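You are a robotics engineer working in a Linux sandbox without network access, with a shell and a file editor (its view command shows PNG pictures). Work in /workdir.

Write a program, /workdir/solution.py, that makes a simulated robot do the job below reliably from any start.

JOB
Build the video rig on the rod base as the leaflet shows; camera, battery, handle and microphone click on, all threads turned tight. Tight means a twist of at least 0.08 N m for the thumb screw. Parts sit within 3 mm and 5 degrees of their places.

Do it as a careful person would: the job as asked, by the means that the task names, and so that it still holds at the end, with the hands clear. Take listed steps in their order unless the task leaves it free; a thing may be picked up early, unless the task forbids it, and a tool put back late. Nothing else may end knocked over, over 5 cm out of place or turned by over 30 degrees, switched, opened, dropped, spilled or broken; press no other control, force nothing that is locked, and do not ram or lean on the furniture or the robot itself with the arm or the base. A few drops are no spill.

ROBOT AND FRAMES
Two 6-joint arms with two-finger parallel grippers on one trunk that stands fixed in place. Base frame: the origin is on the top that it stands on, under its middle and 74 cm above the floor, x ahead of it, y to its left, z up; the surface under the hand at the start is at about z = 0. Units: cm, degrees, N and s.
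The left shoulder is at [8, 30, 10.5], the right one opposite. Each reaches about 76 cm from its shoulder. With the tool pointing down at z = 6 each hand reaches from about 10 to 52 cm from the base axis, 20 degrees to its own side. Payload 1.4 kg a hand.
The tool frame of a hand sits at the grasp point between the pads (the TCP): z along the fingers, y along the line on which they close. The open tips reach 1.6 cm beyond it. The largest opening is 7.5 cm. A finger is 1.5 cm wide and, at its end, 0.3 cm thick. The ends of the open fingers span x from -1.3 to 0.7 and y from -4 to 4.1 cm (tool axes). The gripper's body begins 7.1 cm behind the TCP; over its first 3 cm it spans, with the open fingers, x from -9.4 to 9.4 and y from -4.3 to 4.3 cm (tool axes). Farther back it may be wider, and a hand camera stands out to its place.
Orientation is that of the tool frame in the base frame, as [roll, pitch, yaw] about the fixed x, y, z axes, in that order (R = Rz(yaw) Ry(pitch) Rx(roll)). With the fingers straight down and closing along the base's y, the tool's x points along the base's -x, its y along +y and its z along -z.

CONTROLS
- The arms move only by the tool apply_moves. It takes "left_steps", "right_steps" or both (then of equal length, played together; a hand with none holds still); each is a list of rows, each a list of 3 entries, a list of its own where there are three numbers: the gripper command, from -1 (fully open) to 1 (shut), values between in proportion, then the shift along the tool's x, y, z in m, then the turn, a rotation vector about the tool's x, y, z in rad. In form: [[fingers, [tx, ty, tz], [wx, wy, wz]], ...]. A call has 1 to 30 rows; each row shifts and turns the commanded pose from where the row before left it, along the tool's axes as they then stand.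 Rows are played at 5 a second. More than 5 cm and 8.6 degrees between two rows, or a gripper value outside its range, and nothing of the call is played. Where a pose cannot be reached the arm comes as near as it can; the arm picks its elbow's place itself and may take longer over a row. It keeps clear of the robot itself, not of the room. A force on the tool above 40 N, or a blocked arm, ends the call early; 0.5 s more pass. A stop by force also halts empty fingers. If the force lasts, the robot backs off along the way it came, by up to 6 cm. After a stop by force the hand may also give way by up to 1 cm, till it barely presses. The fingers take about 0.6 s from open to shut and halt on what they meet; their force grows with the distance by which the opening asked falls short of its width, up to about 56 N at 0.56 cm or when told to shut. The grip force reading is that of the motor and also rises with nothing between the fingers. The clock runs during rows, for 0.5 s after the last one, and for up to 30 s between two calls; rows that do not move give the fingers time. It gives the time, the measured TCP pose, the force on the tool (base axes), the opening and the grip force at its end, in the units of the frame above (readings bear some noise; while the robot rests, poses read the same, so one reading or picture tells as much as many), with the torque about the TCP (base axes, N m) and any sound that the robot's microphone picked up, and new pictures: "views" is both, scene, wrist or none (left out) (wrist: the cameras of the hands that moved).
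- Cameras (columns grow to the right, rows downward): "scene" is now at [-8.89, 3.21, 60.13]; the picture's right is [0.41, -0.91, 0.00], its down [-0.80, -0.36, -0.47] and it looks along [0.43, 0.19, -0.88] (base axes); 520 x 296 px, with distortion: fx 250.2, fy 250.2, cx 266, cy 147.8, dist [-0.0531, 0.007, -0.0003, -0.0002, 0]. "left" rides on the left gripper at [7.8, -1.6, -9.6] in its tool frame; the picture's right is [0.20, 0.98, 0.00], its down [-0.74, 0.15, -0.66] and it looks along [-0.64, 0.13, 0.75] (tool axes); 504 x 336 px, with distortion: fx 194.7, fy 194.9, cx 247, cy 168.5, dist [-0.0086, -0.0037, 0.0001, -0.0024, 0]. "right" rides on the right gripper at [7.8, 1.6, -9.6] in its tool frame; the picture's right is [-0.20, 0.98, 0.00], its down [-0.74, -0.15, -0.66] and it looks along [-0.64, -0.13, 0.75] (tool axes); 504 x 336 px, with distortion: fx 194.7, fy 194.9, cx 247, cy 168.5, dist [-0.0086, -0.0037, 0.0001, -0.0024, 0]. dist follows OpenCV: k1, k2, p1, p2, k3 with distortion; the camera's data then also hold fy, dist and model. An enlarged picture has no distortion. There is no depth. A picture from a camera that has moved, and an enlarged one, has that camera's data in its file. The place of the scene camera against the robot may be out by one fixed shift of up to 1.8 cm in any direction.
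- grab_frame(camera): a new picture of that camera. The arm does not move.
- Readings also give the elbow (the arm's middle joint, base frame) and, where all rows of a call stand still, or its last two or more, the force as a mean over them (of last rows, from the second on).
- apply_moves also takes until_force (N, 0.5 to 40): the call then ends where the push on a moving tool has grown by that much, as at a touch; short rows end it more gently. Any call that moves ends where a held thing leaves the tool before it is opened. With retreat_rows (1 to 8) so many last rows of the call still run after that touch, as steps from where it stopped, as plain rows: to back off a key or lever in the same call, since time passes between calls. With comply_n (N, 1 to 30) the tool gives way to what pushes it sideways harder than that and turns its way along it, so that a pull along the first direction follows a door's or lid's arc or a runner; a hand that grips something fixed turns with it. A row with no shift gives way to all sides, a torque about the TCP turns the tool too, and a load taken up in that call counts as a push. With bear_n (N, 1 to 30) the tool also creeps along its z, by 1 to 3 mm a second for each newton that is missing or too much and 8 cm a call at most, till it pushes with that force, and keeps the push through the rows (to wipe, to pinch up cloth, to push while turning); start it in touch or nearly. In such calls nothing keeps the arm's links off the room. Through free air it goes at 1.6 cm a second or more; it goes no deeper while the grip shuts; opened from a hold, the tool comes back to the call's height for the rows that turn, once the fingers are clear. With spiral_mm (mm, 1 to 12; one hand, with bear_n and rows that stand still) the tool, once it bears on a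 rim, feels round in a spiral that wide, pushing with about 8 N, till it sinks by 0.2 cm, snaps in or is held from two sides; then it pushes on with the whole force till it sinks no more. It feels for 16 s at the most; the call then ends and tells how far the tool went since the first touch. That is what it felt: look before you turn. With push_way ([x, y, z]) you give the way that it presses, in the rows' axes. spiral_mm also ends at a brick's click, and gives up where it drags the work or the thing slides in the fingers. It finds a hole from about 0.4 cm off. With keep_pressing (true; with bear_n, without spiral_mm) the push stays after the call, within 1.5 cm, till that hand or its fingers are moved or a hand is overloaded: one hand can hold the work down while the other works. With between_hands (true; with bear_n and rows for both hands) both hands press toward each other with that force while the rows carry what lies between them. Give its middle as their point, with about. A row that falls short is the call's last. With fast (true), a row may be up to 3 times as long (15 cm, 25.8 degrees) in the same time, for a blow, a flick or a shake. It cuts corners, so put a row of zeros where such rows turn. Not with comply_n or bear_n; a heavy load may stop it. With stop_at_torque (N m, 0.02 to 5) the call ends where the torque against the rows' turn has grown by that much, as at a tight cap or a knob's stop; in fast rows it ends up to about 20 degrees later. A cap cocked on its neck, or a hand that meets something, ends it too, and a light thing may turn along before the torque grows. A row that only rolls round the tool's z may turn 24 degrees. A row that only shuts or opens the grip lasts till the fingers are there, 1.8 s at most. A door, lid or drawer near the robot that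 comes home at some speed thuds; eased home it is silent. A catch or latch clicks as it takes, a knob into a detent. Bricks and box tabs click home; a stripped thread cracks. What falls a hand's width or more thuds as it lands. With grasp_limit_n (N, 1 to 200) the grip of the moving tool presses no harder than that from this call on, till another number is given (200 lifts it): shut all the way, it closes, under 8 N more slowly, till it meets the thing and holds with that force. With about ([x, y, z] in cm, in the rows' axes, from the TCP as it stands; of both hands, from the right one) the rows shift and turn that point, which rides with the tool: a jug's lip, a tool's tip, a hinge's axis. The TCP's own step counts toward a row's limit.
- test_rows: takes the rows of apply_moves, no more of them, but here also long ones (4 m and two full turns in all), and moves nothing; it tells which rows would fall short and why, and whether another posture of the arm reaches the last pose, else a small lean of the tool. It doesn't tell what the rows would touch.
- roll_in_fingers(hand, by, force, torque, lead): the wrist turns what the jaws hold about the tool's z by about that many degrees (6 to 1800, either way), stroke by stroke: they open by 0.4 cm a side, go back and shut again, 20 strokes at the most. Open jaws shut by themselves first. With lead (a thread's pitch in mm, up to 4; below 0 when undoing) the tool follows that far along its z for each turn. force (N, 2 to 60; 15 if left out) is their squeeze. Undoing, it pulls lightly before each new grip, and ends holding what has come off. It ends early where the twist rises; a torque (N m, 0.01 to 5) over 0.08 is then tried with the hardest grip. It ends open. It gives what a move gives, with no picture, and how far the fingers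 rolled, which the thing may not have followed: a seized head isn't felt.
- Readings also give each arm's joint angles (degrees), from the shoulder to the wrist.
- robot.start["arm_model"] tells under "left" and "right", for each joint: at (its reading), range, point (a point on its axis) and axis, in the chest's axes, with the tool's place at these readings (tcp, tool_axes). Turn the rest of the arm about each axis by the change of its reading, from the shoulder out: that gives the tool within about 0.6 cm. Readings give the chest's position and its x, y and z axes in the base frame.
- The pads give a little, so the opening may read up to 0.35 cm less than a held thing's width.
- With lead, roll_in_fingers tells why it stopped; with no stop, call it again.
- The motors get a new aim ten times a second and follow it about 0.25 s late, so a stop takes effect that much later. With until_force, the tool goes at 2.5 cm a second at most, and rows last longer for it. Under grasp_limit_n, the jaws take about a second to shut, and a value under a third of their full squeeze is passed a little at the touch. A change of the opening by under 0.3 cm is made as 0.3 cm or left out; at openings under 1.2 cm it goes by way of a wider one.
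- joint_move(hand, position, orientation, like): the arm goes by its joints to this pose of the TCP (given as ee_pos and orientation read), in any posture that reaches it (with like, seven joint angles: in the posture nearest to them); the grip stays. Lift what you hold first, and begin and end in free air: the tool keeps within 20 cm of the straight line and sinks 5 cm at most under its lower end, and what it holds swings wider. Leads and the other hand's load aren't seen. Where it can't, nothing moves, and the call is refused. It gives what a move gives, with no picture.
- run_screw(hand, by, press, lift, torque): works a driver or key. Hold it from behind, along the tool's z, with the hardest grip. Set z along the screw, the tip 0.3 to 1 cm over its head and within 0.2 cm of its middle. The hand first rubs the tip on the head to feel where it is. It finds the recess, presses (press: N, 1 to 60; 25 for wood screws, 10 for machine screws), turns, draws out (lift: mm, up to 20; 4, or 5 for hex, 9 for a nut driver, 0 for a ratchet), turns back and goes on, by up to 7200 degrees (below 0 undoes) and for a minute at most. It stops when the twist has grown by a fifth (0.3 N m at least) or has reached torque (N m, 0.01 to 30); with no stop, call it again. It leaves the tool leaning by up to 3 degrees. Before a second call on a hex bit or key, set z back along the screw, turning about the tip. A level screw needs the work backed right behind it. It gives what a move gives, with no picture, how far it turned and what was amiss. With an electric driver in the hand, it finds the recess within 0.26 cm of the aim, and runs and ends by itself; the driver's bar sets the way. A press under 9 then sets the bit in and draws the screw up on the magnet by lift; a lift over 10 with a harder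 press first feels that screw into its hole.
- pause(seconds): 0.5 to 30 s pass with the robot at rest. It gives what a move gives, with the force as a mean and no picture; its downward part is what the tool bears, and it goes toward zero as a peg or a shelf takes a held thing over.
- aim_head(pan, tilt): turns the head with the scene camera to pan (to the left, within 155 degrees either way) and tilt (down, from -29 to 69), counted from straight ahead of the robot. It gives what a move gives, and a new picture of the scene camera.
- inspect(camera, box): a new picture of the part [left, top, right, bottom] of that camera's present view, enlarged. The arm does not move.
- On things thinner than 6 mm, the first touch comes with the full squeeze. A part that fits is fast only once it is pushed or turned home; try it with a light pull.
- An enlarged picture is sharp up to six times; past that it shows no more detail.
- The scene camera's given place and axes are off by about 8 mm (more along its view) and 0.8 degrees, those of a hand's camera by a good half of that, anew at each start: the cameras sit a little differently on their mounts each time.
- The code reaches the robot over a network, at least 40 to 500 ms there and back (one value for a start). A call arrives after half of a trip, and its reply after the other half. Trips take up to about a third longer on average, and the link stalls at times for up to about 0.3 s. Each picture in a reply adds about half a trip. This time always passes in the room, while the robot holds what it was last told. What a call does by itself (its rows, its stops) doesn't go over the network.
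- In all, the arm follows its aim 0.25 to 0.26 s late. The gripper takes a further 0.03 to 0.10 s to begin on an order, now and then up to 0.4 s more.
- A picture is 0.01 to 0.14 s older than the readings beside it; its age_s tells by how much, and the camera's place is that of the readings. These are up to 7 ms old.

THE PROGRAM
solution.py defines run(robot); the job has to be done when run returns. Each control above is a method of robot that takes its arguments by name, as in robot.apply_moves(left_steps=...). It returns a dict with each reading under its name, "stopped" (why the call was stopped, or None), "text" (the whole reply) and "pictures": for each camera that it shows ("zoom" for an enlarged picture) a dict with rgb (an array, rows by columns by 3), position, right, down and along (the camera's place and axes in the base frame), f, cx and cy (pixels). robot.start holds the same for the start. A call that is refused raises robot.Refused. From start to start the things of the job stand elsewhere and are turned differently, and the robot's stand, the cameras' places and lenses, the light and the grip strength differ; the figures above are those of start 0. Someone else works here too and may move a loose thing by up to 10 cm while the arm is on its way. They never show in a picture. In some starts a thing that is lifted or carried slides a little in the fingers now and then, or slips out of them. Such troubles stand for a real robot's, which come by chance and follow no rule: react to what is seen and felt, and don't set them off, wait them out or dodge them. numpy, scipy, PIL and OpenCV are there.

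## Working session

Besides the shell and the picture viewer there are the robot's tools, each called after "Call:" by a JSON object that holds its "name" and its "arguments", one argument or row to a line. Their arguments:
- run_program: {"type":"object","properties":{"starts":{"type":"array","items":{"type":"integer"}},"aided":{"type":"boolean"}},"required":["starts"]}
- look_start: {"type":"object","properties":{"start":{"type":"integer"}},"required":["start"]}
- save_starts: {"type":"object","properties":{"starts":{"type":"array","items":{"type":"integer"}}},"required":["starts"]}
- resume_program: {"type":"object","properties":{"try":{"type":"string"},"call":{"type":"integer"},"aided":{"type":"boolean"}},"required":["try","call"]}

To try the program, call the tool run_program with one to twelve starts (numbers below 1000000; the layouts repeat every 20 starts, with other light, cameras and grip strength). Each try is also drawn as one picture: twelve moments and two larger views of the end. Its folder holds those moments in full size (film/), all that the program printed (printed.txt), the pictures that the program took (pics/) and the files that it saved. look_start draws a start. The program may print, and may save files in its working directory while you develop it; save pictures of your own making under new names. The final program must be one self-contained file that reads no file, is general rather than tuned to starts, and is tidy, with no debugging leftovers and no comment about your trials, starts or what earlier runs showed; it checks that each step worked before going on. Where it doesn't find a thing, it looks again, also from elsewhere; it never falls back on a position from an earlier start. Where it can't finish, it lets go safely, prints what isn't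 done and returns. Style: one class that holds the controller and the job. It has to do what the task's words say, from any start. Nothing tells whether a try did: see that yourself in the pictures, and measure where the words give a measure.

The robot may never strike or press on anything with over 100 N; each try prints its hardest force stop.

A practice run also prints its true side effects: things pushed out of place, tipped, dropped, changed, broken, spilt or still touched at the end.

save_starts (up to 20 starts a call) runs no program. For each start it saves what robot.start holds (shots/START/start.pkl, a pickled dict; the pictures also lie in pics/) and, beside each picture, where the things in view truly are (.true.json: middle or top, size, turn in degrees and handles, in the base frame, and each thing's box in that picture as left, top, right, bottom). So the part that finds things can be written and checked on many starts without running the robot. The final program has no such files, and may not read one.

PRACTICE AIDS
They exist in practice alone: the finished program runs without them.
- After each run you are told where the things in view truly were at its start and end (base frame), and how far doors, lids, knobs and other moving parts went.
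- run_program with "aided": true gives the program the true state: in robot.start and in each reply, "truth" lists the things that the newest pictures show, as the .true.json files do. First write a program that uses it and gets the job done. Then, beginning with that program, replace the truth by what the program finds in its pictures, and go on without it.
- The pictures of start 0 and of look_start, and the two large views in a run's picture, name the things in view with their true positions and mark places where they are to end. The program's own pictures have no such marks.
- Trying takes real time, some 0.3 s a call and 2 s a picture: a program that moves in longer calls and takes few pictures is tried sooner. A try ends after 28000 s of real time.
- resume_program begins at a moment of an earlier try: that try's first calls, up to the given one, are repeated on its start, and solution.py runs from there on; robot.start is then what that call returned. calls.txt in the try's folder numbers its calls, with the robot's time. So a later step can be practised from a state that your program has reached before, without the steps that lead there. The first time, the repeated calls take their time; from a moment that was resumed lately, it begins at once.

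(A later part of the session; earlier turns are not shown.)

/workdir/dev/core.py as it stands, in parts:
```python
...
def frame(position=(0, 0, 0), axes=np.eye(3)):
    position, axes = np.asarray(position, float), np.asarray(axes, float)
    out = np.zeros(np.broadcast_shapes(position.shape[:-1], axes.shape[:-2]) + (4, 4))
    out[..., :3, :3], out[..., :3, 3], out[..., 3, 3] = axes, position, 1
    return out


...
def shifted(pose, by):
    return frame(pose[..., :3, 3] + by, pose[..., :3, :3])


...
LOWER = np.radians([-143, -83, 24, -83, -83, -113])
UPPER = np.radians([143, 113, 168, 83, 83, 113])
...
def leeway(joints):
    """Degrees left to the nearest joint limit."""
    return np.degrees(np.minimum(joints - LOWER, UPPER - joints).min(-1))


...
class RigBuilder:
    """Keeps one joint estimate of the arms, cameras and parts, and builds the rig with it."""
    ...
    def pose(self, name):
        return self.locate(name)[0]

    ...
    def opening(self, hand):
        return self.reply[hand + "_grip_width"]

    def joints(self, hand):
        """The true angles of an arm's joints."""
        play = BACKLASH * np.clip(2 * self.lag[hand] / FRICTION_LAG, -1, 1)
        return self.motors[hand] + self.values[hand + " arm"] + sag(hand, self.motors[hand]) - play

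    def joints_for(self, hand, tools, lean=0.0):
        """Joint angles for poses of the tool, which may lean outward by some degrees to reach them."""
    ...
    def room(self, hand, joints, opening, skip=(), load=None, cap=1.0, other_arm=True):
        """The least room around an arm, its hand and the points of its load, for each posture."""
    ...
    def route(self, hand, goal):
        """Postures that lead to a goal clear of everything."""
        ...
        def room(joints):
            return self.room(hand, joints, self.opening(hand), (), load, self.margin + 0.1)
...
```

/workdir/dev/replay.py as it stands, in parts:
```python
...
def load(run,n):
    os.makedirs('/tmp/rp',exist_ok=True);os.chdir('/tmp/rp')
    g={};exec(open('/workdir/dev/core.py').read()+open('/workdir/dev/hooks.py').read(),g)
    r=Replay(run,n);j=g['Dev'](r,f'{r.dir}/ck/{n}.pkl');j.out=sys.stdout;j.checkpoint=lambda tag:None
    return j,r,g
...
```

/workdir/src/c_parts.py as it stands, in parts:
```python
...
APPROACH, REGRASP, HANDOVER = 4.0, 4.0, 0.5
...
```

```bash
cd /workdir; cat src/g_hands.py
```

```text
    # ------------------------------------------------------------ taking and leaving

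    def regard(self, camera, name, *others, least=0.6):
        """Look closely at a part and at what is around it; tells whether the part was seen."""
        view = self.take(camera, self.outline_of(name, 2.0), 6.0 if camera == "scene" else 3.0)
        for other in others:
            self.observe(view, other)
        return self.observe(view, name, least, 2, ((0.4, 6), (1.2, 15))) is not None

    def seize(self, name, move):
        """Close a hand on a part."""
        hand, kind = move.hand, self.parts[name]

        def tool(back):
            return self.pose(name) @ move.grasp @ frame(-back * Z)
        self.set_fingers(hand, kind.opening(move.width))
        self.travel(hand, self.joints_for(hand, tool(APPROACH), 16))
        for back in (2.0, 0.0):
            self.doubt(name, 0.1, 0.5)
            before = tool(0)
            if not self.regard(hand, name, "bench") or max(np.divide(apart(before, tool(0)), (1.5, 20))) > 1:
                raise RuntimeError(f"the {name} is not where it was")
            self.slide(hand, self.within_reach(hand, tool(back), 8), 0.6, 16)
        self.settle(hand, self.within_reach(hand, tool(0), 8), 0.1)
        self.set_fingers(hand, 0, grasp_limit_n=200)
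        if abs(self.opening(hand) + 0.1 - move.width) > 0.3 + 0.05 * move.width:
            self.set_fingers(hand, kind.opening(move.width))
            raise RuntimeError(f"the fingers did not close on the {name}")
        self.attach(name, hand)
        offset = to_twist(self.values[name] @ move.grasp) * [1, 0, 1, 0, 1, 0]
        self.add(name, hand, from_twist(offset) @ inverse(move.grasp), looseness(kind, np.eye(4), 0.12, 2.5))

    def pick(self, name, move):
        """Take a part from where it lies or from the other hand."""
        giver = self.parents[name]
        self.seize(name, move)
        if giver in HANDS:
            self.set_fingers(giver, self.parts[name].opening(self.opening(giver) + 0.1))
            self.withdraw(giver)
        else:
            self.slide(move.hand, shifted(self.pose(move.hand), 3.5 * Z), 0.6, 16)

    def withdraw(self, hand):
        self.slide(hand, self.pose(hand) @ frame(-APPROACH * Z), 0.8, 16)

    def hand_over(self, name, move):
        """Hold a part out and take it with the other hand."""
        giver = self.parents[name]
        self.travel(giver, self.meeting(name, giver, inverse(self.values[name]), move.grasp))
        self.doubt(name, 0.15, 2.5)
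        for camera in (giver, "scene"):
            self.regard(camera, name)
        self.pick(name, move)

    def tool_at(self, name, move, gap):
        """The tool's pose that holds a part so many cm short of its place."""
        place = move.to
        return shifted(self.pose(place.carrier) @ place.offset @ move.turn, gap * place.out) @ inverse(self.values[name])

    def gap(self, name, move):
        """How many cm a part is short of its place."""
        place = move.to
        error = self.pose(name) - self.pose(place.carrier) @ place.offset @ move.turn
        return error[:3] @ np.r_[self.model(name).middle, 1] @ place.out

    def review(self, name, hand, carrier="bench"):
        """Look at a part and its place with both cameras; tells whether the part was seen."""
        self.observe(self.take(hand), "bench")
        return any([self.regard(camera, name, *sorted({"bench", carrier})) for camera in (hand, "scene")])

    def line_up(self, name, move, gap, tolerance, aside=np.zeros(3)):
        """Bring the front of a held part right before its opening."""
        points = self.parts[name].model.points
        ahead = points @ (move.to.out @ self.pose(name)[:3, :3])
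        self.settle(move.hand, shifted(self.tool_at(name, move, move.to.depth + gap), aside), tolerance,
                    carry(self.values[name], points[ahead < ahead.min() + 0.3]), move.to.out)

    def enter(self, name, move):
        """Ease the front of a held part into its opening; where it catches, look again and try beside that."""
        hand, place = move.hand, move.to
        first = unit(np.cross(place.out, X))
        for radius, angle in zip((0, 0, 0) + 6 * (0.13,), np.radians(np.arange(9) * 120 + np.arange(9) // 6 * 60)):
            aside = radius * (np.cos(angle) * first + np.sin(angle) * np.cross(place.out, first))
            self.line_up(name, move, 0.35, 0.06, aside)
            if self.advance(name, move, place.depth - 0.65, 0.2, aside) < place.depth - min(0.3, place.depth / 4):
                return
            self.relax(hand)
            self.doubt(name, 0.05, 1.5)
            self.review(name, move.hand, move.to.carrier)
            self.slide(hand, self.tool_at(name, move, place.depth + 0.5), 0.4)
        raise RuntimeError(f"the {name} did not go in")

    def relax(self, hand):
        """Take the aim back to where the arm is, so that it no longer pushes."""
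        lags = np.linspace(self.lag[hand], np.zeros(6), int(np.abs(self.lag[hand]).sum() / 0.05) + 3)[1:31]
        self.play(hand, *self.rows(hand, np.array(len(lags) * [self.joints(hand)]), lags))

    def put(self, name, move):
        """Set a held part down at a place, or fit it there."""
        self.present(name, move)
        if move.to.depth:
            self.enter(name, move)
        if move.to.step:
            self.entered[name] = move
        self.finish(name, move)
        self.leave(name, move)

    def finish(self, name, move, allowance=0.0):
        """Take a part that has entered its place the rest of the way."""
        hand, kind = move.hand, PARTS[name]
        if kind == "screw" and move.to.step:
            return self.screw_in(name, move)
        if move.to.depth > 2:
            self.deepen(name, move)
        if kind in ("support", "hood") and move.to.step:
            aim = allowance
            for _ in range(5):
                self.advance(name, move, aim, 0.4)
                self.doubt(name, 0.03, 0.3)
                self.regard(hand, name, "bench")
                if abs(self.gap(name, move) - allowance) < 0.07:
                    break
                aim = np.clip(aim - self.gap(name, move) + allowance, allowance - 1, allowance + 1)
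        else:
            self.advance(name, move, -0.8 if kind == "rod" and move.to.step else -0.3, 0.5)

    def deepen(self, name, move):
        """Feed a part in bit by bit; where it sticks, ease off and see how it lies."""
        if PARTS[name] in ("green", "orange"):
            self.set_fingers(move.hand, 0, grasp_limit_n=6)
        for _ in range(12):
            aim = max(self.gap(name, move) - 1.3, 0)
            if self.advance(name, move, aim, 0.4) > aim + 0.6:
                self.relax(move.hand)
                self.doubt(name, 0.1, 2.0)
                self.review(name, move.hand, move.to.carrier)
                self.advance(name, move, min(self.gap(name, move) + 0.5, move.to.depth - 0.6), 0.3)
            elif aim < 0.4:
                return
        raise RuntimeError(f"the {name} sticks")

    def screw_in(self, name, move):
        """Run a thumb screw down stroke by stroke, then have its twist measured."""
        hand, kind = move.hand, self.parts[name]
        turns = frame(axes=turn(2, np.radians(np.arange(0, 360, 7.5))) @ turn(1, np.pi))
        for stroke in range(30):
            middle = move.to.pose[:3, 3] * [1, 1, 0] + (self.pose(name)[2, 3] + 1.85) * Z
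            postures = self.joints_for(hand, shifted(turns, middle))
            order = np.argsort(postures[:, 5])
            free = (leeway(postures[order]) > 3) & (self.room(hand, postures[order], 3.0, [name]) > 0.3)
            now = np.abs(postures[order, 5] - self.joints(hand)[5]).argmin()
            free[now] = True
            order = order[free & (np.cumsum(~free) == np.cumsum(~free)[now])][:30]
            self.drive(hand, postures[order][postures[order, 5] <= self.joints(hand)[5] + 0.07][::-1])
            self.set_fingers(hand, 0, grasp_limit_n=20)
            path = self.joints_for(hand, shifted(turns[order], middle - np.outer(np.linspace(0.1, 0.25, len(order)), Z)))
            resisted = self.play(hand, *self.rows(hand, path, np.sign(np.gradient(path, axis=0)) * FRICTION_LAG), stop_at_torque=0.1)
            resisted = resisted or self.lag[hand][5] > np.radians(1)
            if stroke == 0:
                self.add(name, "bench", frame(middle - 1.85 * Z), looseness(kind, np.eye(4), 0.05, 2))
            self.set_fingers(hand, 3.0)
            self.doubt(name, (0.02, 0.02, 0.1), 0.5)
            if not self.regard(hand, name, "bench"):
                raise RuntimeError(f"the {name} is not in its hole")
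            if self.pose(name)[2, 3] < move.to.pose[2, 3] + (0.15 if resisted else 0) and self.tighten(hand, postures[order]):
                return self.fastened.add(name)
        raise RuntimeError(f"the {name} did not come tight")

    def tighten(self, hand, postures):
        """Tells whether the twist rose well above what counts as tight."""
        now = np.abs(postures[:, 5] - self.joints(hand)[5]).argmin()
        self.drive(hand, postures[np.linspace(now, len(postures) // 3, abs(now - len(postures) // 3) + 1).astype(int)])
        self.settle(hand, self.values["stand"] @ skeleton(hand, postures[len(postures) // 3])[2] @ self.values[hand], 0.1)
        reply = self.note(self.robot.roll_in_fingers(hand=hand, by=120, force=15, torque=0.14, lead=0.8))
        self.lag[hand] = np.zeros(6)
        self.set_fingers(hand, 3.0, grasp_limit_n=200)
        return "rose to the torque" in (reply["stopped"] or "")

    def present(self, name, move):
        hand, place = move.hand, move.to
        self.travel(hand, self.joints_for(hand, self.tool_at(name, move, place.depth + 1.5)))
        self.doubt(name, 0.15, 2.5)
        self.review(name, move.hand, move.to.carrier)
        self.line_up(name, move, 0.7, 1.0)
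        self.review(name, move.hand, move.to.carrier)

    def leave(self, name, move):
        """Let go of a part at its place and see where it has come to rest."""
        hand, place, kind = move.hand, move.to, self.parts[name]
        if self.held(hand):
            self.relax(hand)
            pose = shifted(place.offset @ move.turn, self.gap(name, move) * place.out)
            play = (0.04 + 0.2 * np.abs(place.out), 0.7) if place.depth > 2 else (0.15, 2.5)
            self.add(name, place.carrier, pose, looseness(kind, pose, *play))
            self.set_fingers(hand, kind.opening(move.width), grasp_limit_n=200)
        self.withdraw(hand)
        if not self.review(name, move.hand, move.to.carrier):
            raise RuntimeError(f"the {name} did not stay where it was put")

    def advance(self, name, move, gap, step, aside=np.zeros(3)):
        """Ease a held part toward its place, and give the gap that is left."""
        self.shake(move.hand, self.line(move.hand, shifted(self.tool_at(name, move, gap), aside), step), 1.4, 5)
        return self.gap(name, move)

    def goal(self, step):
        kind, carrier, at, way = STEPS[step]
        return make_place(self.pose(carrier) @ frame(at), unit(way), np.linalg.norm(way), final=True, carrier=carrier,
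                          offset=frame(at), step=step, steepness=-0.999 if kind == "screw" else 0.5)

    def pressing_pose(self, name, spot, opening, tried):
        """The hand and the tool's pose that press on a spot with the least bending of the arm."""
        yaw, lean, side = np.radians(corners(np.arange(-180, 180, 15), np.arange(-45, 46, 5), np.arange(-45, 46, 5))).T
        axes = turn(2, yaw) @ turn(1, np.pi - lean) @ turn(0, side)
        if opening:
            axes = axes[np.abs(axes[:, :, 1] @ self.pose(name)[:3, 0]) > 0.995]
        tools, offers = frame(spot - axes @ FINGERTIP, axes), []
        for hand in HANDS:
            joints, above = self.joints_for(hand, tools), self.joints_for(hand, shifted(tools, 2.5 * Z))
            lags = lags_for(hand, joints, FINGERTIP, -30 * Z)
            costs = np.degrees(np.abs(lags).max(1)) + 40 * (1 + axes[:, 2, 2])
            costs += 2 * np.linalg.norm(above - self.joints(hand), axis=1) + 30 * tried.count(hand)
            order = np.argsort(costs)
            order = order[np.min([leeway(at[order]) for at in (joints, above, joints + lags)], 0) > 0.5][:150]
            if len(order):
                clear = ((self.room(hand, joints[order], opening, [name], None, 1.0, False) > 0.6)
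                         & (self.room(hand, self.joints_for(hand, shifted(tools[order], 0.4 * Z)), opening, (), None, 1.0, False) > 0.1))
                offers += [(costs[index], hand, tools[index]) for index in order[clear][:1]]
        if not offers:
            raise RuntimeError(f"no way to press on the {name}")
        return min(offers, key=lambda offer: offer[0])[1:]

    def click(self, name, tried):
        """Press a part straight down with the fingertips, harder and harder, till it is heard to snap."""
        point, opening = PRESS_POINTS[name]
        hand, tool = self.pressing_pose(name, carry(self.pose(name), np.array([point]))[0], opening, tried)
        tried.append(hand)
        held_at = inverse(self.pose(name)) @ tool
        self.travel(hand, self.joints_for(hand, shifted(tool, 2.5 * Z)))
        self.set_fingers(hand, opening)
        self.review(name, hand)
        tool = self.pose(name) @ held_at
        self.settle(hand, shifted(tool, 0.6 * Z), 0.1, FINGERTIP[None], Z)
        self.shake(hand, self.line(hand, shifted(tool, -0.8 * Z), 0.3), 1.4, 5)
        posture, touch, force = self.joints(hand), self.pose(hand), 4
        while name not in self.fastened and force < 34 and np.linalg.norm((self.pose(hand) - touch)[:2, 3]) < 1.0:
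            self.push(hand, posture, np.r_[np.linspace(force, force + 5, 4), 2 * [force + 5]])
            force += 5
        self.push(hand, posture, np.linspace(force, 0, 8))
        self.slide(hand, shifted(self.pose(hand), 2.5 * Z), 0.6, 16)
        self.doubt(name, 0.15, 1.0)
        self.review(name, hand)

    def push(self, hand, posture, forces):
        lags = np.outer(forces, lags_for(hand, posture, FINGERTIP, -Z))
        lags *= np.minimum(1, np.where(lags > 0, UPPER - posture, posture - LOWER).clip(0.01) / np.abs(lags).clip(1e-6)).min(1)[:, None]
        self.play(hand, *self.rows(hand, np.array(len(forces) * [posture]), lags))
```

```bash
cd /workdir; cat src/h_job.py; cat dev/hooks.py dev/x3.py dev/lg.sh dev/ov.py dev/replay.py dev/t21.py
```

```text
    # ------------------------------------------------------------ the job

    def prepare(self):
        """Clear the view, find everything and learn the arms' errors."""
        for hand in HANDS:
            now = self.joints(hand)
            self.glide(hand, [now, raised(now), raised(parked(hand)), parked(hand)])
        self.find_bench()
        self.search(self.tiles(), self.missing())
        self.headroom = 7.0 * bool(self.missing())
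        for hand in HANDS:
            self.calibrate(hand)
        self.margin, self.headroom = 1.5, 0.0
        self.look_around()

    def look_around(self):
        """Look from above with the hands' cameras for the parts that are still missing."""
        for x, y in ((14, 2), (14, 26), (14, -22), (-3, -22), (-3, 28), (8, 44), (8, -36), (-12, 2), (2, 12), (2, -10)):
            hand = "left" if y > self.values["stand"][1, 3] else "right"
            if not self.missing() or any(map(self.held, HANDS)):
                break
            self.park(HANDS[hand == "left"])
            self.headroom = 10.0
            try:
                seen = self.peer(hand, np.array([x, y, 1.0]), 30) is not None
            finally:
                self.headroom = 0.0
            if seen:
                view = self.take(hand)
                self.observe(view, "bench")
                self.search([view], self.missing())

    def survey(self):
        """Check that the loose parts still lie where they were, and find those that do not."""
        for hand in HANDS:
            if self.held(hand) is None:
                self.park(hand)
        views, before = self.tiles(), self.missing()
        for view in views:
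            self.observe(view, "bench")
        for name in self.loose():
            if self.shows("scene", name) > 0.5 and not any(self.match(view, name, 0.8) for view in views):
                self.doubt(name, 0.1, 1.0)
                if not self.regard("scene", name, least=0.75):
                    self.forget(name)
        self.search(views, self.missing())
        if set(self.missing()) - set(before):
            self.look_around()

    def bring(self, name, goals):
        """Take a part to one of its goals, planning anew after each grasp."""
        for _ in range(12):
            moves = self.plan(name, goals)
            if not moves:
                raise RuntimeError(f"no way to move the {name}")
            self.doing = name, moves[0]
            if self.parents[name] != moves[0].hand:
                self.pick(name, moves[0])
            elif moves[0].to is None:
                self.doing = name, moves[1]
                self.hand_over(name, moves[1])
            else:
                self.put(name, moves[0])
                if moves[0].to.final:
                    return
        raise RuntimeError(f"the {name} took too many grasps")

    def set_aside(self, name):
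        self.bring(name, self.free_places(name, final=True))

    def fetch(self, step):
        """Bring the handiest part for a step to its place, after clearing what is in its way."""
        def spares():
            return [name for name in self.parts if PARTS[name] == STEPS[step][0] and name not in self.placed.values()]
        for name in filter(None, map(self.held, HANDS)):
            if name not in spares() or self.in_the_way(name, self.goal(step)):
                self.set_aside(name)
        if not spares():
            self.look_around()
        for _ in range(6):
            names = [name for name in spares() if self.parents[name] in HANDS] or spares()
            if not names:
                raise RuntimeError(f"the {step} was not found")
            goal = self.goal(step)
            plans = {name: self.plan(name, [goal]) for name in names}
            name = min(names, key=lambda name: plans[name][0].total if plans[name] else np.inf)
            blockers = self.in_the_way(name, goal)
            if plans[name] and not blockers:
                return self.bring(name, [goal])
            near = self.neighbours(name, goal)
            blockers = blockers or [other for other in near if self.plan(name, [goal], [other])][:1] or near
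            if self.parents[name] in HANDS:
                self.set_aside(name)
            movable = (other for other in blockers + near if self.plan(other, self.free_places(other, final=True)))
            other = next(movable, None)
            if other is None:
                break
            self.set_aside(other)
        raise RuntimeError(f"no way to bring the {step} to its place")

    def error(self, name):
        """How far a part is from its place, as a share of what is allowed."""
        kind, move = self.parts[name], self.entered[name]
        pose, goal = self.pose(name), self.pose(move.to.carrier) @ move.to.offset @ move.turn
        distance = np.linalg.norm((pose - goal)[:3] @ np.r_[kind.model.middle, 1])
        if kind.axis is None:
            return max(distance / 0.3, apart(pose, goal)[1] / 5)
        return max(distance / 0.3, np.degrees(np.linalg.norm((pose - goal)[:3, kind.axis])) / 5)

    def adjust(self, name):
        """Take hold of a part that is in its opening again, till it sits where it should."""
        move, allowance = self.entered[name], 0.0
        for _ in range(4):
            if self.parents[name] not in HANDS:
                if self.error(name) < 0.7 and (PARTS[name] != "screw" or name in self.fastened):
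                    return
                self.doing = name, move
                self.seize(name, move)
            self.finish(name, move, allowance)
            self.leave(name, move)
            allowance = np.clip(allowance - 0.7 * self.gap(name, move), -0.5, 0.5)
        if self.error(name) > 1:
            raise RuntimeError(f"the {name} does not sit in its place")

    def fit(self, step):
        """Do one step of the leaflet, or what is left of it."""
        def begun():
            return next((name for name, move in self.entered.items() if move.to.step == step), None)
        if begun() is None:
            self.survey()
            self.fetch(step)
        name, tried = begun(), []
        if name in PRESS_POINTS:
            if self.parents[name] in HANDS:
                self.finish(name, self.entered[name])
                self.leave(name, self.entered[name])
            while name not in self.fastened:
                if len(tried) == 3 or self.error(name) > 2:
                    del self.entered[name]
                    raise RuntimeError(f"the {name} did not click on")
                self.click(name, tried)
        else:
            self.adjust(name)
        self.placed[step] = name

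    def recover(self):
        """After a mishap, stop pushing, see what the hands still hold, and get clear."""
        name, move = self.doing
        for hand in HANDS:
            if np.abs(self.lag[hand]).max() > 0.02:
                self.relax(hand)
        if name in self.parts:
            distance, angle = apart(self.parts[name].spins[:, None] @ move.grasp, self.parts[name].grasps)
            self.mishaps[name] = self.mishaps.get(name, 0) + 0.7 * np.any((distance < 1) & (angle < 12), 0)
        for hand in HANDS:
            held = self.held(hand)
            if held and (self.opening(hand) < 0.2 or self.grip[hand] < 1):
                self.attach(held, "bench")
                self.doubt(held, 0.5, 8)
                if not self.review(held, hand):
                    self.forget(held)
            elif held:
                self.set_fingers(hand, 0, grasp_limit_n=200)
                self.doubt(held, 0.3, 5)
                self.review(held, hand)
            if self.held(hand) is None and np.abs(self.joints(hand) - parked(hand)).max() > 0.2:
                self.set_fingers(hand, min(self.opening(hand) + 1.0, WIDEST))
                self.back_off(hand)
        for name, move in list(self.entered.items()):
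            if name not in self.placed.values() and self.gap(name, move) > move.to.depth:
                del self.entered[name]

    def back_off(self, hand):
        try:
            self.withdraw(hand)
        except RuntimeError:
            self.relax(hand)

    def persist(self, action, *arguments):
        """Try something a few times, recovering in between; tells whether it worked."""
        for attempt in range(7):
            try:
                if attempt:
                    self.recover()
                action(*arguments)
                return True
            except (RuntimeError, self.robot.Refused) as trouble:
                print(f"Trouble: {trouble}.")
        return False

    def look_over(self):
        """See the parts that are only slid on once more, and put right what has shifted."""
        for hand in HANDS:
            self.park(hand)
        for name in ("hood", "green filter", "orange filter"):
            self.doubt(name, 0.15, 1.0)
            self.regard("scene", name, "bench")
            self.adjust(name)

    def stand_down(self):
        """Set down what the hands hold and take them clear."""
        for name in filter(None, map(self.held, HANDS)):
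            if name in self.entered:
                self.leave(name, self.entered[name])
            else:
                self.set_aside(name)
        for hand in HANDS:
            self.park(hand)

    def build(self):
        if self.persist(self.prepare) and all(self.persist(self.fit, step) for step in STEPS):
            if not self.persist(self.look_over):
                print("Not done: the hood or a filter does not sit in its place.")
        self.persist(self.stand_down)
        left = [step for step in STEPS if step not in self.placed]
        print("Not done: " + ", ".join(left) + "." if left else "The rig is built.")


def run(robot):
    RigBuilder(robot).build()
import pickle, os, time, sys, glob
np.set_printoptions(suppress=True, linewidth=170, precision=2)
class Tap:
    def __init__(s, robot):
        s.last = robot.start; s.r, s.n, s.log, s.start, s.Refused, s.truth, s.pics = robot, 0, [], robot.start, robot.Refused, {}, 0
        s.keep(robot.start)
    def keep(s, r):
        for t in r.get('truth') or []:
            if 'centre' in t: s.truth.setdefault(t['name'], []).append(t)
    def __getattr__(s, name):
        def call(**k):
            r = getattr(s.r, name)(**k); s.n += 1; s.pics += len(r.get('pictures') or {})
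            s.log.append((s.n, name, k, {a: b for a, b in r.items() if a not in ('pictures',)}))
            s.keep(r); s.last = r
            return r
        return call
def overlay(view, items, label, size=420):
    im = np.uint8(255 * (view.image.clip(0, 255) / 255) ** .7)
    im = cv2.resize(im, None, fx=2, fy=2, interpolation=cv2.INTER_CUBIC)[..., ::-1].copy()
    for px, f in items:
        for p, k in zip(px, f):
            cv2.circle(im, tuple(np.int32(((p + .5) * 2 - .5) * 8)), 10, (255, 255, 0) if k < 0 else (0, 255, 0) if k > .5 else (255, 0, 255), -1, cv2.LINE_AA, 3)
    cv2.putText(im, label[:70], (4, 22), 0, .7, (255, 0, 0), 2, cv2.LINE_AA)
    return im
class Dev(RigBuilder):
    verbose = 1
    def __init__(s, robot, resume=None):
        tap = Tap(robot); os.makedirs('ov', exist_ok=True); os.makedirs('ck', exist_ok=True)
        s.out = open('log.txt', 'w', buffering=1); s.t0 = time.time()
        if resume:
            s.entered, s.fastened, s.headroom, s.doing = {}, set(), 0.0, (None, None)
            d = pickle.load(open(resume, 'rb')); tap.n = d.pop('n'); s.__dict__.update(d); s.robot = tap
            s.lenses = {k: dict(v, rgb=np.zeros(v['rgb'], np.uint8)) if isinstance(v['rgb'], tuple) else v for k, v in s.lenses.items()}
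            s.kinds = kinds_of_parts(); s.parts = {n: s.kinds[PARTS[n]] for n in s.parts}
            s.bench, s.stand, s.keep_out = bench_shape(), stand_shape(), keep_out_shape()
            s.furniture = shape([p for p in s.bench.solids if p.colour != "board"], 5); s.building_room = shape([box(both(7), (-12, 27), (0, 20), "white")], 5)
        else: RigBuilder.__init__(s, tap)
    def log(s, *a): print(f"[{s.robot.n} {s.reply['t']:.0f}s {time.time()-s.t0:.0f}r]", *a, file=s.out)
    def checkpoint(s, tag):
        d = {k: v for k, v in s.__dict__.items() if k not in ('robot', 'kinds', 'bench', 'stand', 'keep_out', 'furniture', 'building_room', 'out', 't0', 'quiet')}
        d['parts'] = list(s.parts); d['n'] = s.robot.n
        d['lenses'] = {k: dict(v, rgb=np.shape(v['rgb'])) for k, v in s.lenses.items()}; d['reply'] = dict(s.reply, pictures={})
        pickle.dump(d, open(f'ck/{s.robot.n}.pkl', 'wb'))
        if tag: s.log('CHECKPOINT', tag)
    def put(s, name, move):
        s.move, s.name = move, name; s.log('PUT', name, move.hand, move.to.step, to_twist(move.to.pose)); return RigBuilder.put(s, name, move)
    def pick(s, name, move):
        s.move, s.name = move, name; s.log('PICK', name, move.hand, 'w', move.width, 'grasp', move.grasp[:3, 3], move.grasp[:3, 2]); return RigBuilder.pick(s, name, move)
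    def truth(s, word):
        return [(t['centre'], t['yaw'], t['tilt']) for t in s.robot.last.get('truth') or [] if word in t['name']]
    def finish_log(s):
        s.checkpoint('end')
        pickle.dump(s.robot.log, open('calls.pkl', 'wb')); s.log('END pics', s.robot.pics)
    def take(s, *a, **k):
        v = RigBuilder.take(s, *a, **k); v.n = s.robot.n; v.items = []; v.label = f'{v.n} {v.camera}'
        if v.camera in HANDS:
            d = np.linalg.norm(v.given[:3, 3] - (s.tool_reading(v.camera) @ frame((7.8, -1.6 * SIDE[v.camera], -9.6)))[:3, 3])
            if d > .2: s.log(f'  STILL MOVING {d:.2f}')
        return v
    def observe(s, view, name, *a, **k):
        cam = view.camera + ' camera'; before = s.relation(name, cam)[0]; m = s.model(name)
        fit = RigBuilder.observe(s, view, name, *a, **k)
        after = s.relation(name, cam)[0]
        d = np.linalg.norm(carry(after, m.middle[None]) - carry(before, m.middle[None]))
        if not hasattr(view, 'items'): view.items = []; view.n = s.robot.n; view.label = ''
        if fit:
            pc = pieces_in_view(view, m, after, s.screen(view.camera, name)); off = np.abs(np.sum((project(view, carry(after, fit.pieces.at)) - project(view, carry(fit.pose, fit.pieces.at))) * fit.pieces.normal, 1)).mean()
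            s.log(f'  see {view.camera}:{name} share {fit.share:.2f} n {fit.count} surprise {fit.surprise:.1f} moved {d:.2f}cm {apart(before, after)[1]:.1f}deg off {off:.1f}px' + (f' colour {colour_match(view, m, fit.pose, s.screen(view.camera, name)):.2f}' if name in s.parts else ''))
            view.items.append((project(view, carry(after, fit.pieces.at)), fit.found))
        else:
            pc = pieces_in_view(view, m, after, s.screen(view.camera, name))
            s.log(f'  see {view.camera}:{name} FAILED n {len(pc.at)}'); view.items.append((pc.pixel, np.full(len(pc.at), -1)))
        view.label += f' {name}' + ('' if fit else '!')
        cv2.imwrite(f'ov/{view.n:04d}.jpg', overlay(view, view.items, view.label))
        return fit
    def identify(s, view, name, near, reach):
        ok = RigBuilder.identify(s, view, name, near, reach)
        s.log('identify', name, np.array(near), ok, to_twist(s.pose(name)) if ok else '')
        if not ok: cv2.imwrite(f'ov/{view.n:04d}.jpg', overlay(view, [], f'{view.n} no {name}'))
        return ok
    def set_fingers(s, *a, **k):
        if s.margin < 2: s.checkpoint('')
        s.quiet = True
        try: RigBuilder.set_fingers(s, *a, **k)
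        finally: s.quiet = False
    quiet = False
    def push(s, hand, posture, forces):
        RigBuilder.push(s, hand, posture, forces); s.log('  push', forces[-1], s.reply[hand + '_contact_force'], s.pose(hand)[:3, 3], np.degrees(s.lag[hand]))
    def play(s, hand, rows, aim, **o):
        if s.margin < 2 and not s.quiet: s.checkpoint('')
        try: return RigBuilder.play(s, hand, rows, aim, **o)
        finally:
            r = s.reply; extra = s.extra()
            if s.verbose > 1 or o or extra or not np.any([row[1] for row in rows]): s.log('  play', hand, len(rows), {k: np.round(v, 2).tolist() for k, v in o.items()}, 'lag', np.degrees(aim - s.motors[hand]), 'F', r[hand + '_contact_force'], 'w', r[hand + '_grip_width'], extra)
    def leave(s, name, move):
        try: RigBuilder.leave(s, name, move)
        finally: s.log('LEFT', name, to_twist(s.pose(name)), 'off', np.array(apart(s.pose(name), s.pose(move.to.carrier) @ move.to.offset @ move.turn)), s.truth(name.rstrip(' 12').split()[-1 if 'filter' not in name else 0]))
    def fit(s, step):
        s.checkpoint('STEP ' + step); RigBuilder.fit(s, step); name = s.placed[step]
        s.log('DONE', step, name, f'error {s.error(name):.2f}', s.truth(name.rstrip(' 12').split()[-1 if 'filter' not in name else 0]))
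    def persist(s, action, *arguments):
        def wrapped(*a):
            try: action(*a)
            except (RuntimeError, s.robot.Refused) as e:
                import traceback; s.log('TROUBLE', e, [f.name for f in traceback.extract_tb(e.__traceback__)][1:]); s.checkpoint('trouble'); s.troubles = getattr(s, 'troubles', 0) + 1
                if s.troubles > s.patience: raise SystemError('patience')
                raise
        return RigBuilder.persist(s, wrapped, *arguments)
    patience = 99
    def recover(s):
        try: RigBuilder.recover(s)
        except (RuntimeError, s.robot.Refused) as e: s.log('TROUBLE IN RECOVER', e); raise
    def forget(s, name): s.log('FORGET', name); RigBuilder.forget(s, name)
    def extra(s): return [l for l in s.reply['text'].split('\n') if not l.startswith(('t:', 'left_', 'right_', 'chest', 'head', 'left joints', 'right joints', 'stops so far'))]
    def advance(s, name, move, gap, *a, **k):
        g = RigBuilder.advance(s, name, move, gap, *a, **k); h = move.hand; e = s.pose(h) @ inverse(s.tool_at(name, move, g))
        s.log(f'  advance to {gap:.2f} got {g:.2f} lag', np.degrees(s.lag[h]), 'F', s.reply[h + '_contact_force'], 'side', (s.pose(h) - s.tool_at(name, move, g))[:3, 3], np.degrees(to_twist(e)[3:])); return g
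    def settle(s, hand, tool, tolerance, points=np.zeros((1, 3)), *a):
        n = s.robot.n; RigBuilder.settle(s, hand, tool, tolerance, points, *a); e = carry(s.pose(hand), points) - carry(tool, points)
        s.log(f'  settle in {s.robot.n-n}', e.mean(0), f'{np.linalg.norm(e, axis=1).max():.2f}')
    def route(s, hand, goal):
        t = time.time(); p = RigBuilder.route(s, hand, goal); s.log(f'  route {hand} {len(p)} nodes {time.time()-t:.1f}s to', np.degrees(goal).round()); return p
    def plan(s, name, *a, **k):
        t = time.time(); p = RigBuilder.plan(s, name, *a, **k)
        s.log(f'PLAN {name} {time.time()-t:.1f}s', show_plan(s, name, p)); return p
def show_plan(j, name, p):
    if not p: return 'FAIL'
    lean = lambda T: int(np.degrees(np.arccos(-T[2, 2])))
    return f'{lean(j.pose(name) @ p[0].grasp)}>' + ' '.join(m.hand[0] + ('H' if m.to is None else ('' if m.to.final else 'S' if m.to.depth else 'T') + str(lean(m.to.pose @ m.turn @ m.grasp))) for m in p) + f':{p[0].total-REGRASP*len(p):.1f}'
def run(robot):
    j=Dev(robot,'/workdir/runs/042_start4/ck/487.pkl');j.patience=1
    j.placed['camera']='camera'
    for step,name in j.placed.items(): j.entered[name]=SimpleNamespace(to=j.goal(step),turn=np.eye(4))
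    try:
        for step in list(STEPS)[6:]:
            if not j.persist(j.fit,step): break
        j.persist(j.look_over);j.persist(j.stand_down)
    finally: j.finish_log()
#!/bin/bash
# usage: lg.sh RUN [from-call]
f=$(ls -d /workdir/runs/$1*/log.txt | head -1)
awk -v n=${2:-0} '{split($1,a,"[");if(a[2]+0>=n)print}' $f | grep -v -E "bench share|bench FAILED|play (left|right) 1 \{(\}|'grasp)|route |stop_at_torque" | sed -E 's/ +/ /g; s/surprise/sur/; s/ off [0-9.]+px//' | cut -c1-${3:-210}
import sys,glob,cv2,numpy as np
run=glob.glob(f'/workdir/runs/{sys.argv[1]}*')[0];a=sys.argv[2:]
fs=sorted(glob.glob(run+'/ov/*.jpg'));num=lambda f:int(f[-8:-4])
sel=[]
for x in a:
    if '-' in x: lo,hi=map(int,x.split('-'));sel+=[f for f in fs if lo<=num(f)<=hi]
    else: sel+=[f for f in fs if num(f)==int(x)]
n=len(sel);cols=1 if n==1 else 2 if n<=4 else 3 if n<=9 else 4;w=min(1040,1500//cols);h=w*2//3
M=np.zeros((h*((n+cols-1)//cols),w*cols,3),np.uint8)
for k,f in enumerate(sel):
    i=cv2.imread(f);s=min(w/i.shape[1],h/i.shape[0]);i=cv2.resize(i,None,fx=s,fy=s,interpolation=cv2.INTER_AREA)[:h,:w];M[k//cols*h:k//cols*h+i.shape[0],k%cols*w:k%cols*w+i.shape[1]]=i
cv2.imwrite('/tmp/ov.png',M);print(n,'pictures')
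import pickle,glob,json,os,sys,numpy as np
from PIL import Image
class Replay:
    class Refused(Exception): pass
    def __init__(s,run,n):
        s.dir=glob.glob(f'/workdir/runs/{run}*')[0];s.log=pickle.load(open(s.dir+'/calls.pkl','rb'));s.start={'truth':[]}
        pics=sorted(glob.glob(s.dir+'/pics/*.png'),key=lambda f:int(os.path.basename(f).split('_')[0]))
        calls=[c[0] for c in s.log if c[1] in('grab_frame','inspect','aim_head')]
        s.pic=dict(zip(calls,pics[-len(calls):]));s.n=n;s.by={c[0]:c for c in s.log}
    def __getattr__(s,name):
        def call(**k):
            s.n+=1;c=s.by[s.n];assert c[1]==name,(s.n,c[1],name);r=dict(c[3]);r['pictures']={}
            if s.n in s.pic:
                f=s.pic[s.n];d=json.load(open(f[:-4]+'.json'));d['rgb']=np.array(Image.open(f).convert('RGB'));d.setdefault('f',d.get('fx'))
                r['pictures']={os.path.basename(f)[:-4].split('_')[1]:d}
            return r
        return call
def load(run,n):
    os.makedirs('/tmp/rp',exist_ok=True);os.chdir('/tmp/rp')
    g={};exec(open('/workdir/dev/core.py').read()+open('/workdir/dev/hooks.py').read(),g)
    r=Replay(run,n);j=g['Dev'](r,f'{r.dir}/ck/{n}.pkl');j.out=sys.stdout;j.checkpoint=lambda tag:None
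    return j,r,g
def skip(j,r):
    "play the next logged move without planning it"
    c=r.by[r.n+1];j.note(getattr(j.robot,c[1])(**c[2]))
from replay import *
j,r,g=load('043',556);globals().update(g)
name='green filter';h='left'
def show():
    p=j.pose(name);print('   EST',carry(p,j.model(name).middle[None])[0]+[30,2,0],np.degrees(to_twist(p)[3:]),j.truth('green f'))
show();skip(j,r);j.lag[h][:]=0;show();j.doubt(name,.15,2.5);j.review(name,h,'hood');show();skip(j,r);show();j.review(name,h,'hood');show()
```

```bash
cd /workdir; dev/lg.sh 044 843 220 | grep -v -E "settle" | head -90; python3 dev/ov.py 044 843-900
```

```text
[843 2061s 774r] see scene:handle share 1.00 n 242 sur 0.3 moved 0.03cm 0.2deg colour 0.90
[843 2061s 774r] DONE handle handle error 0.16 [([30.0, 2.8, 14.4], 91.0, 0)]
[843 2061s 774r] CHECKPOINT STEP microphone
[847 2074s 783r] PLAN microphone 1.1s 44>rH l52:3.2
[847 2074s 784r] PLAN microphone 1.1s 44>rH l52:3.2
[847 2074s 784r] PICK microphone right w 1.96 grasp [ 0.61 -3.74 2.63] [-0.68 0.71 -0.18]
[851 2090s 792r] see right:microphone share 0.96 n 197 sur 1.7 moved 0.13cm 0.6deg colour 0.76
[853 2092s 795r] see right:microphone share 0.97 n 174 sur 0.3 moved 0.05cm 0.2deg colour 0.75
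[859 2106s 806r] PLAN microphone 0.5s 44>rH l52:1.6
[861 2111s 811r] see right:microphone share 0.95 n 92 sur 0.3 moved 0.06cm 1.4deg colour 0.90
[862 2111s 812r] see scene:microphone share 1.00 n 151 sur 3.9 moved 0.14cm 0.3deg colour 0.66
[862 2111s 812r] PICK microphone left w 1.96 grasp [-0.32 -0.56 3.02] [ 0.35 -0.71 -0.61]
[863 2113s 819r] TROUBLE no clear way for the left arm ['fit', 'fit', 'fetch', 'bring', 'hand_over', 'pick', 'pick', 'seize', 'travel', 'route', 'route']
[863 2113s 819r] CHECKPOINT trouble
[866 2120s 826r] see right:microphone share 0.94 n 94 sur 0.0 moved 0.06cm 0.3deg colour 0.90
[867 2120s 828r] see scene:microphone share 1.00 n 151 sur 0.8 moved 0.07cm 0.2deg colour 0.66
[867 2120s 828r] CHECKPOINT STEP microphone
[869 2120s 830r] PLAN microphone 0.6s 50>rH l45:2.1
[869 2120s 830r] PLAN microphone 0.5s 50>rH l45:2.1
[871 2125s 835r] see right:microphone share 1.00 n 94 sur 0.0 moved 0.03cm 0.2deg colour 0.91
[872 2125s 836r] see scene:microphone share 1.02 n 139 sur 1.4 moved 0.03cm 0.4deg colour 0.89
[872 2125s 836r] PICK microphone left w 1.96 grasp [ 0. -0.56 3.11] [ 0. -0.71 -0.71]
[876 2142s 852r] see left:microphone share 0.81 n 123 sur 2.1 moved 0.09cm 0.9deg colour 0.89
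[878 2144s 855r] see left:microphone share 0.86 n 123 sur 0.2 moved 0.04cm 0.2deg colour 0.88
[883 2154s 864r] TROUBLE the fingers did not close on the microphone ['fit', 'fit', 'fetch', 'bring', 'hand_over', 'pick', 'pick', 'seize']
[883 2154s 864r] CHECKPOINT trouble
[883 2154s 864r] CHECKPOINT end
[883 2154s 864r] END pics 143
16 pictures
```

View /tmp/ov.png

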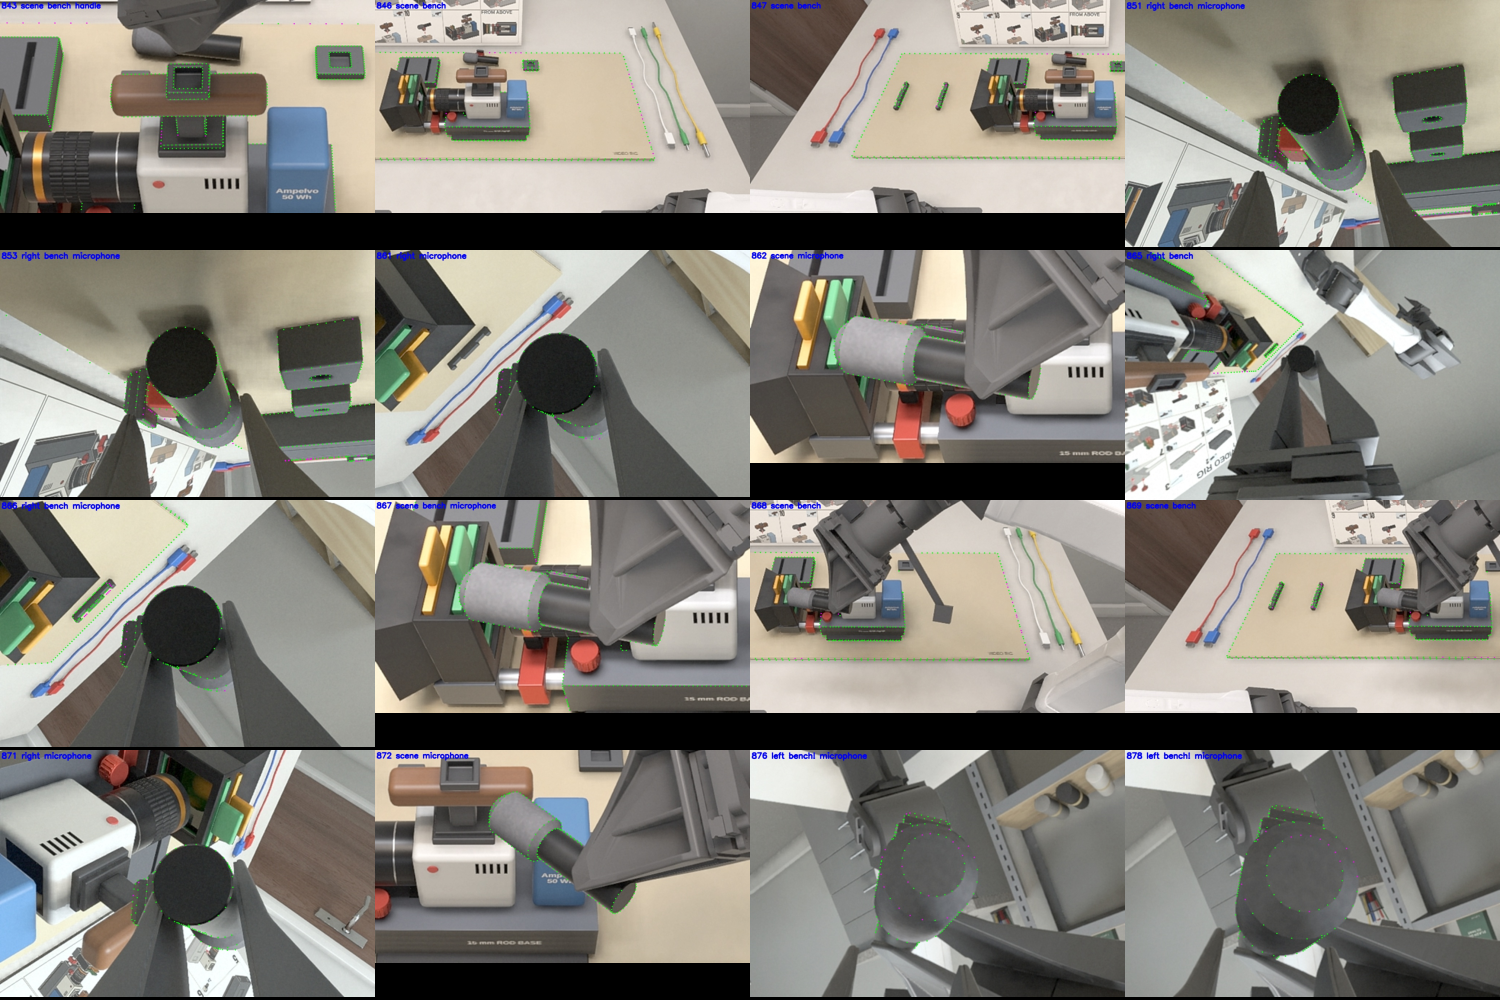

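```bash
cd /workdir; awk '{split($1,a,"[");if(a[2]+0>=872)print}' runs/044_start4/log.txt | cut -c1-250; ls runs/044_start4 runs/044_start4/film; cat runs/044_start4/printed.txt | tail
```

```text
[872 2125s 836r]   see scene:microphone share 1.02 n 139 surprise 1.4 moved 0.03cm 0.4deg off 0.1px colour 0.89
[872 2125s 836r] PICK microphone left w 1.96 grasp [ 0.   -0.56  3.11] [ 0.   -0.71 -0.71]
[873 2127s 837r]   play left 1 {} lag [ 0.36  0.27 -0.37 -0.12  0.01  0.15] F [-0.5, 0.2, -0.5] w 3.08 []
[873 2127s 838r]   route left 3 nodes 1.4s to [-46. -13. 102.  57.  48.  85.]
[876 2142s 852r]   see left:bench FAILED n 0
[876 2142s 852r]   see left:microphone share 0.81 n 123 surprise 2.1 moved 0.09cm 0.9deg off 0.1px colour 0.89
[878 2144s 855r]   see left:bench FAILED n 0
[878 2144s 855r]   see left:microphone share 0.86 n 123 surprise 0.2 moved 0.04cm 0.2deg off 0.0px colour 0.88
[881 2152s 862r]   settle in 2 [-0.09 -0.04  0.03] 0.10
[882 2153s 863r]   play left 1 {'grasp_limit_n': 200} lag [-0.04 -0.08  0.04 -0.07 -0.01 -0.04] F [-0.1, 0.3, -0.1] w 2.3 []
[883 2154s 864r]   play left 1 {} lag [-0.06 -0.   -0.05  0.25 -0.01  0.09] F [0.2, 0.1, 0.6] w 3.0 []
[883 2154s 864r] TROUBLE the fingers did not close on the microphone ['fit', 'fit', 'fetch', 'bring', 'hand_over', 'pick', 'pick', 'seize']
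[883 2154s 864r] CHECKPOINT trouble
[883 2154s 864r] CHECKPOINT end
[883 2154s 864r] END pics 143
runs/044_start4:
calls.pkl
calls.txt
ck
film
film.png
log.txt
ov
pics
printed.txt
solution.py

runs/044_start4/film:
00_1392s.png
01_1467s.png
02_1546s.png
03_1546s.png
04_1627s.png
05_1714s.png
06_1806s.png
07_1903s.png
08_2006s.png
09_2006s.png
10_2111s.png
11_2154s.png
  File "solution.py", line 2212, in persist
    return RigBuilder.persist(s, wrapped, *arguments)
           ~~~~~~~~~~~~~~~~~~^^^^^^^^^^^^^^^^^^^^^^^^
  File "solution.py", line 2067, in persist
    action(*arguments)
    ~~~~~~^^^^^^^^^^^^
  File "solution.py", line 2210, in wrapped
    if s.troubles > s.patience: raise SystemError('patience')
                                ^^^^^^^^^^^^^^^^^^^^^^^^^^^^^
SystemError: patience
```

```bash
cd /workdir/dev; cat > t23.py <<'EOF'
from replay import *
j,r,g=load('044',863);globals().update(g)
name,move=j.doing;print(name,move.hand)
tool=j.pose(name)@move.grasp@frame(-APPROACH*Z)
q=j.joints_for('left',tool,16);print(np.degrees(q),leeway(q),np.degrees(j.joints('right')),np.degrees(j.joints('left')))
print(j.room('left',q[None],j.opening('left'),(),None,3.0), j.room('left',q[None],j.opening('left'),[name],None,3.0),j.room('left',q[None],j.opening('left'),[name],None,3.0,False))
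print(tool, j.pose(name))
for back,up in ((0,3),(3,0),(6,0),(0,7),(4,4),(0,12),(10,0)):
    t=shifted(tool@frame(-back*Z),up*Z);qq=j.joints_for('left',t);print(back,up,np.degrees(qq).round(),leeway(qq).round(1),j.room('left',qq.clip(LOWER,UPPER)[None],j.opening('left'),(),None,3.0))
for k in range(5):
    try: print(len(RigBuilder.route(j,'left',q)))
    except RuntimeError as e: print(e)
EOF
python3 t23.py
```

```text
microphone left
[-109.17  -67.85  147.81   23.41  -48.8    68.99] 15.149097931699389 [ 54.98  -2.83  89.55  54.04 -35.78   4.41] [120.15  25.12  65.25  54.56  -0.05  -0.3 ]
[1.17] [3.] [3.]
[[  0.83   0.22   0.51 -15.04]
 [  0.53  -0.03  -0.85   8.72]
 [ -0.17   0.97  -0.14  25.76]
 [  0.     0.     0.     1.  ]] [[  0.67   0.22  -0.71 -10.5 ]
 [ -0.14   0.97   0.18   5.3 ]
 [  0.73  -0.02   0.68  23.36]
 [  0.     0.     0.     1.  ]]
0 3 [-109.  -64.  141.   27.  -48.   69.] 18.8 [1.52]
3 0 [-130.  -68.  143.   40.  -69.   56.] 12.9 [3.]
6 0 [-158.  -37.  132.  127.  -78.  -54.] -44.3 [-0.7]
0 7 [-108.  -59.  130.   32.  -48.   69.] 23.8 [3.]
4 4 [-138.  -59.  129.   59.  -76.   41.] 4.5 [3.]
0 12 [-108.  -53.  117.   39.  -47.   70.] 30.5 [3.]
10 0 [172. -28. 135. 149. -50. -90.] -65.7 [2.94]
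no clear way for the left arm
no clear way for the left arm
no clear way for the left arm
4
no clear way for the left arm
```

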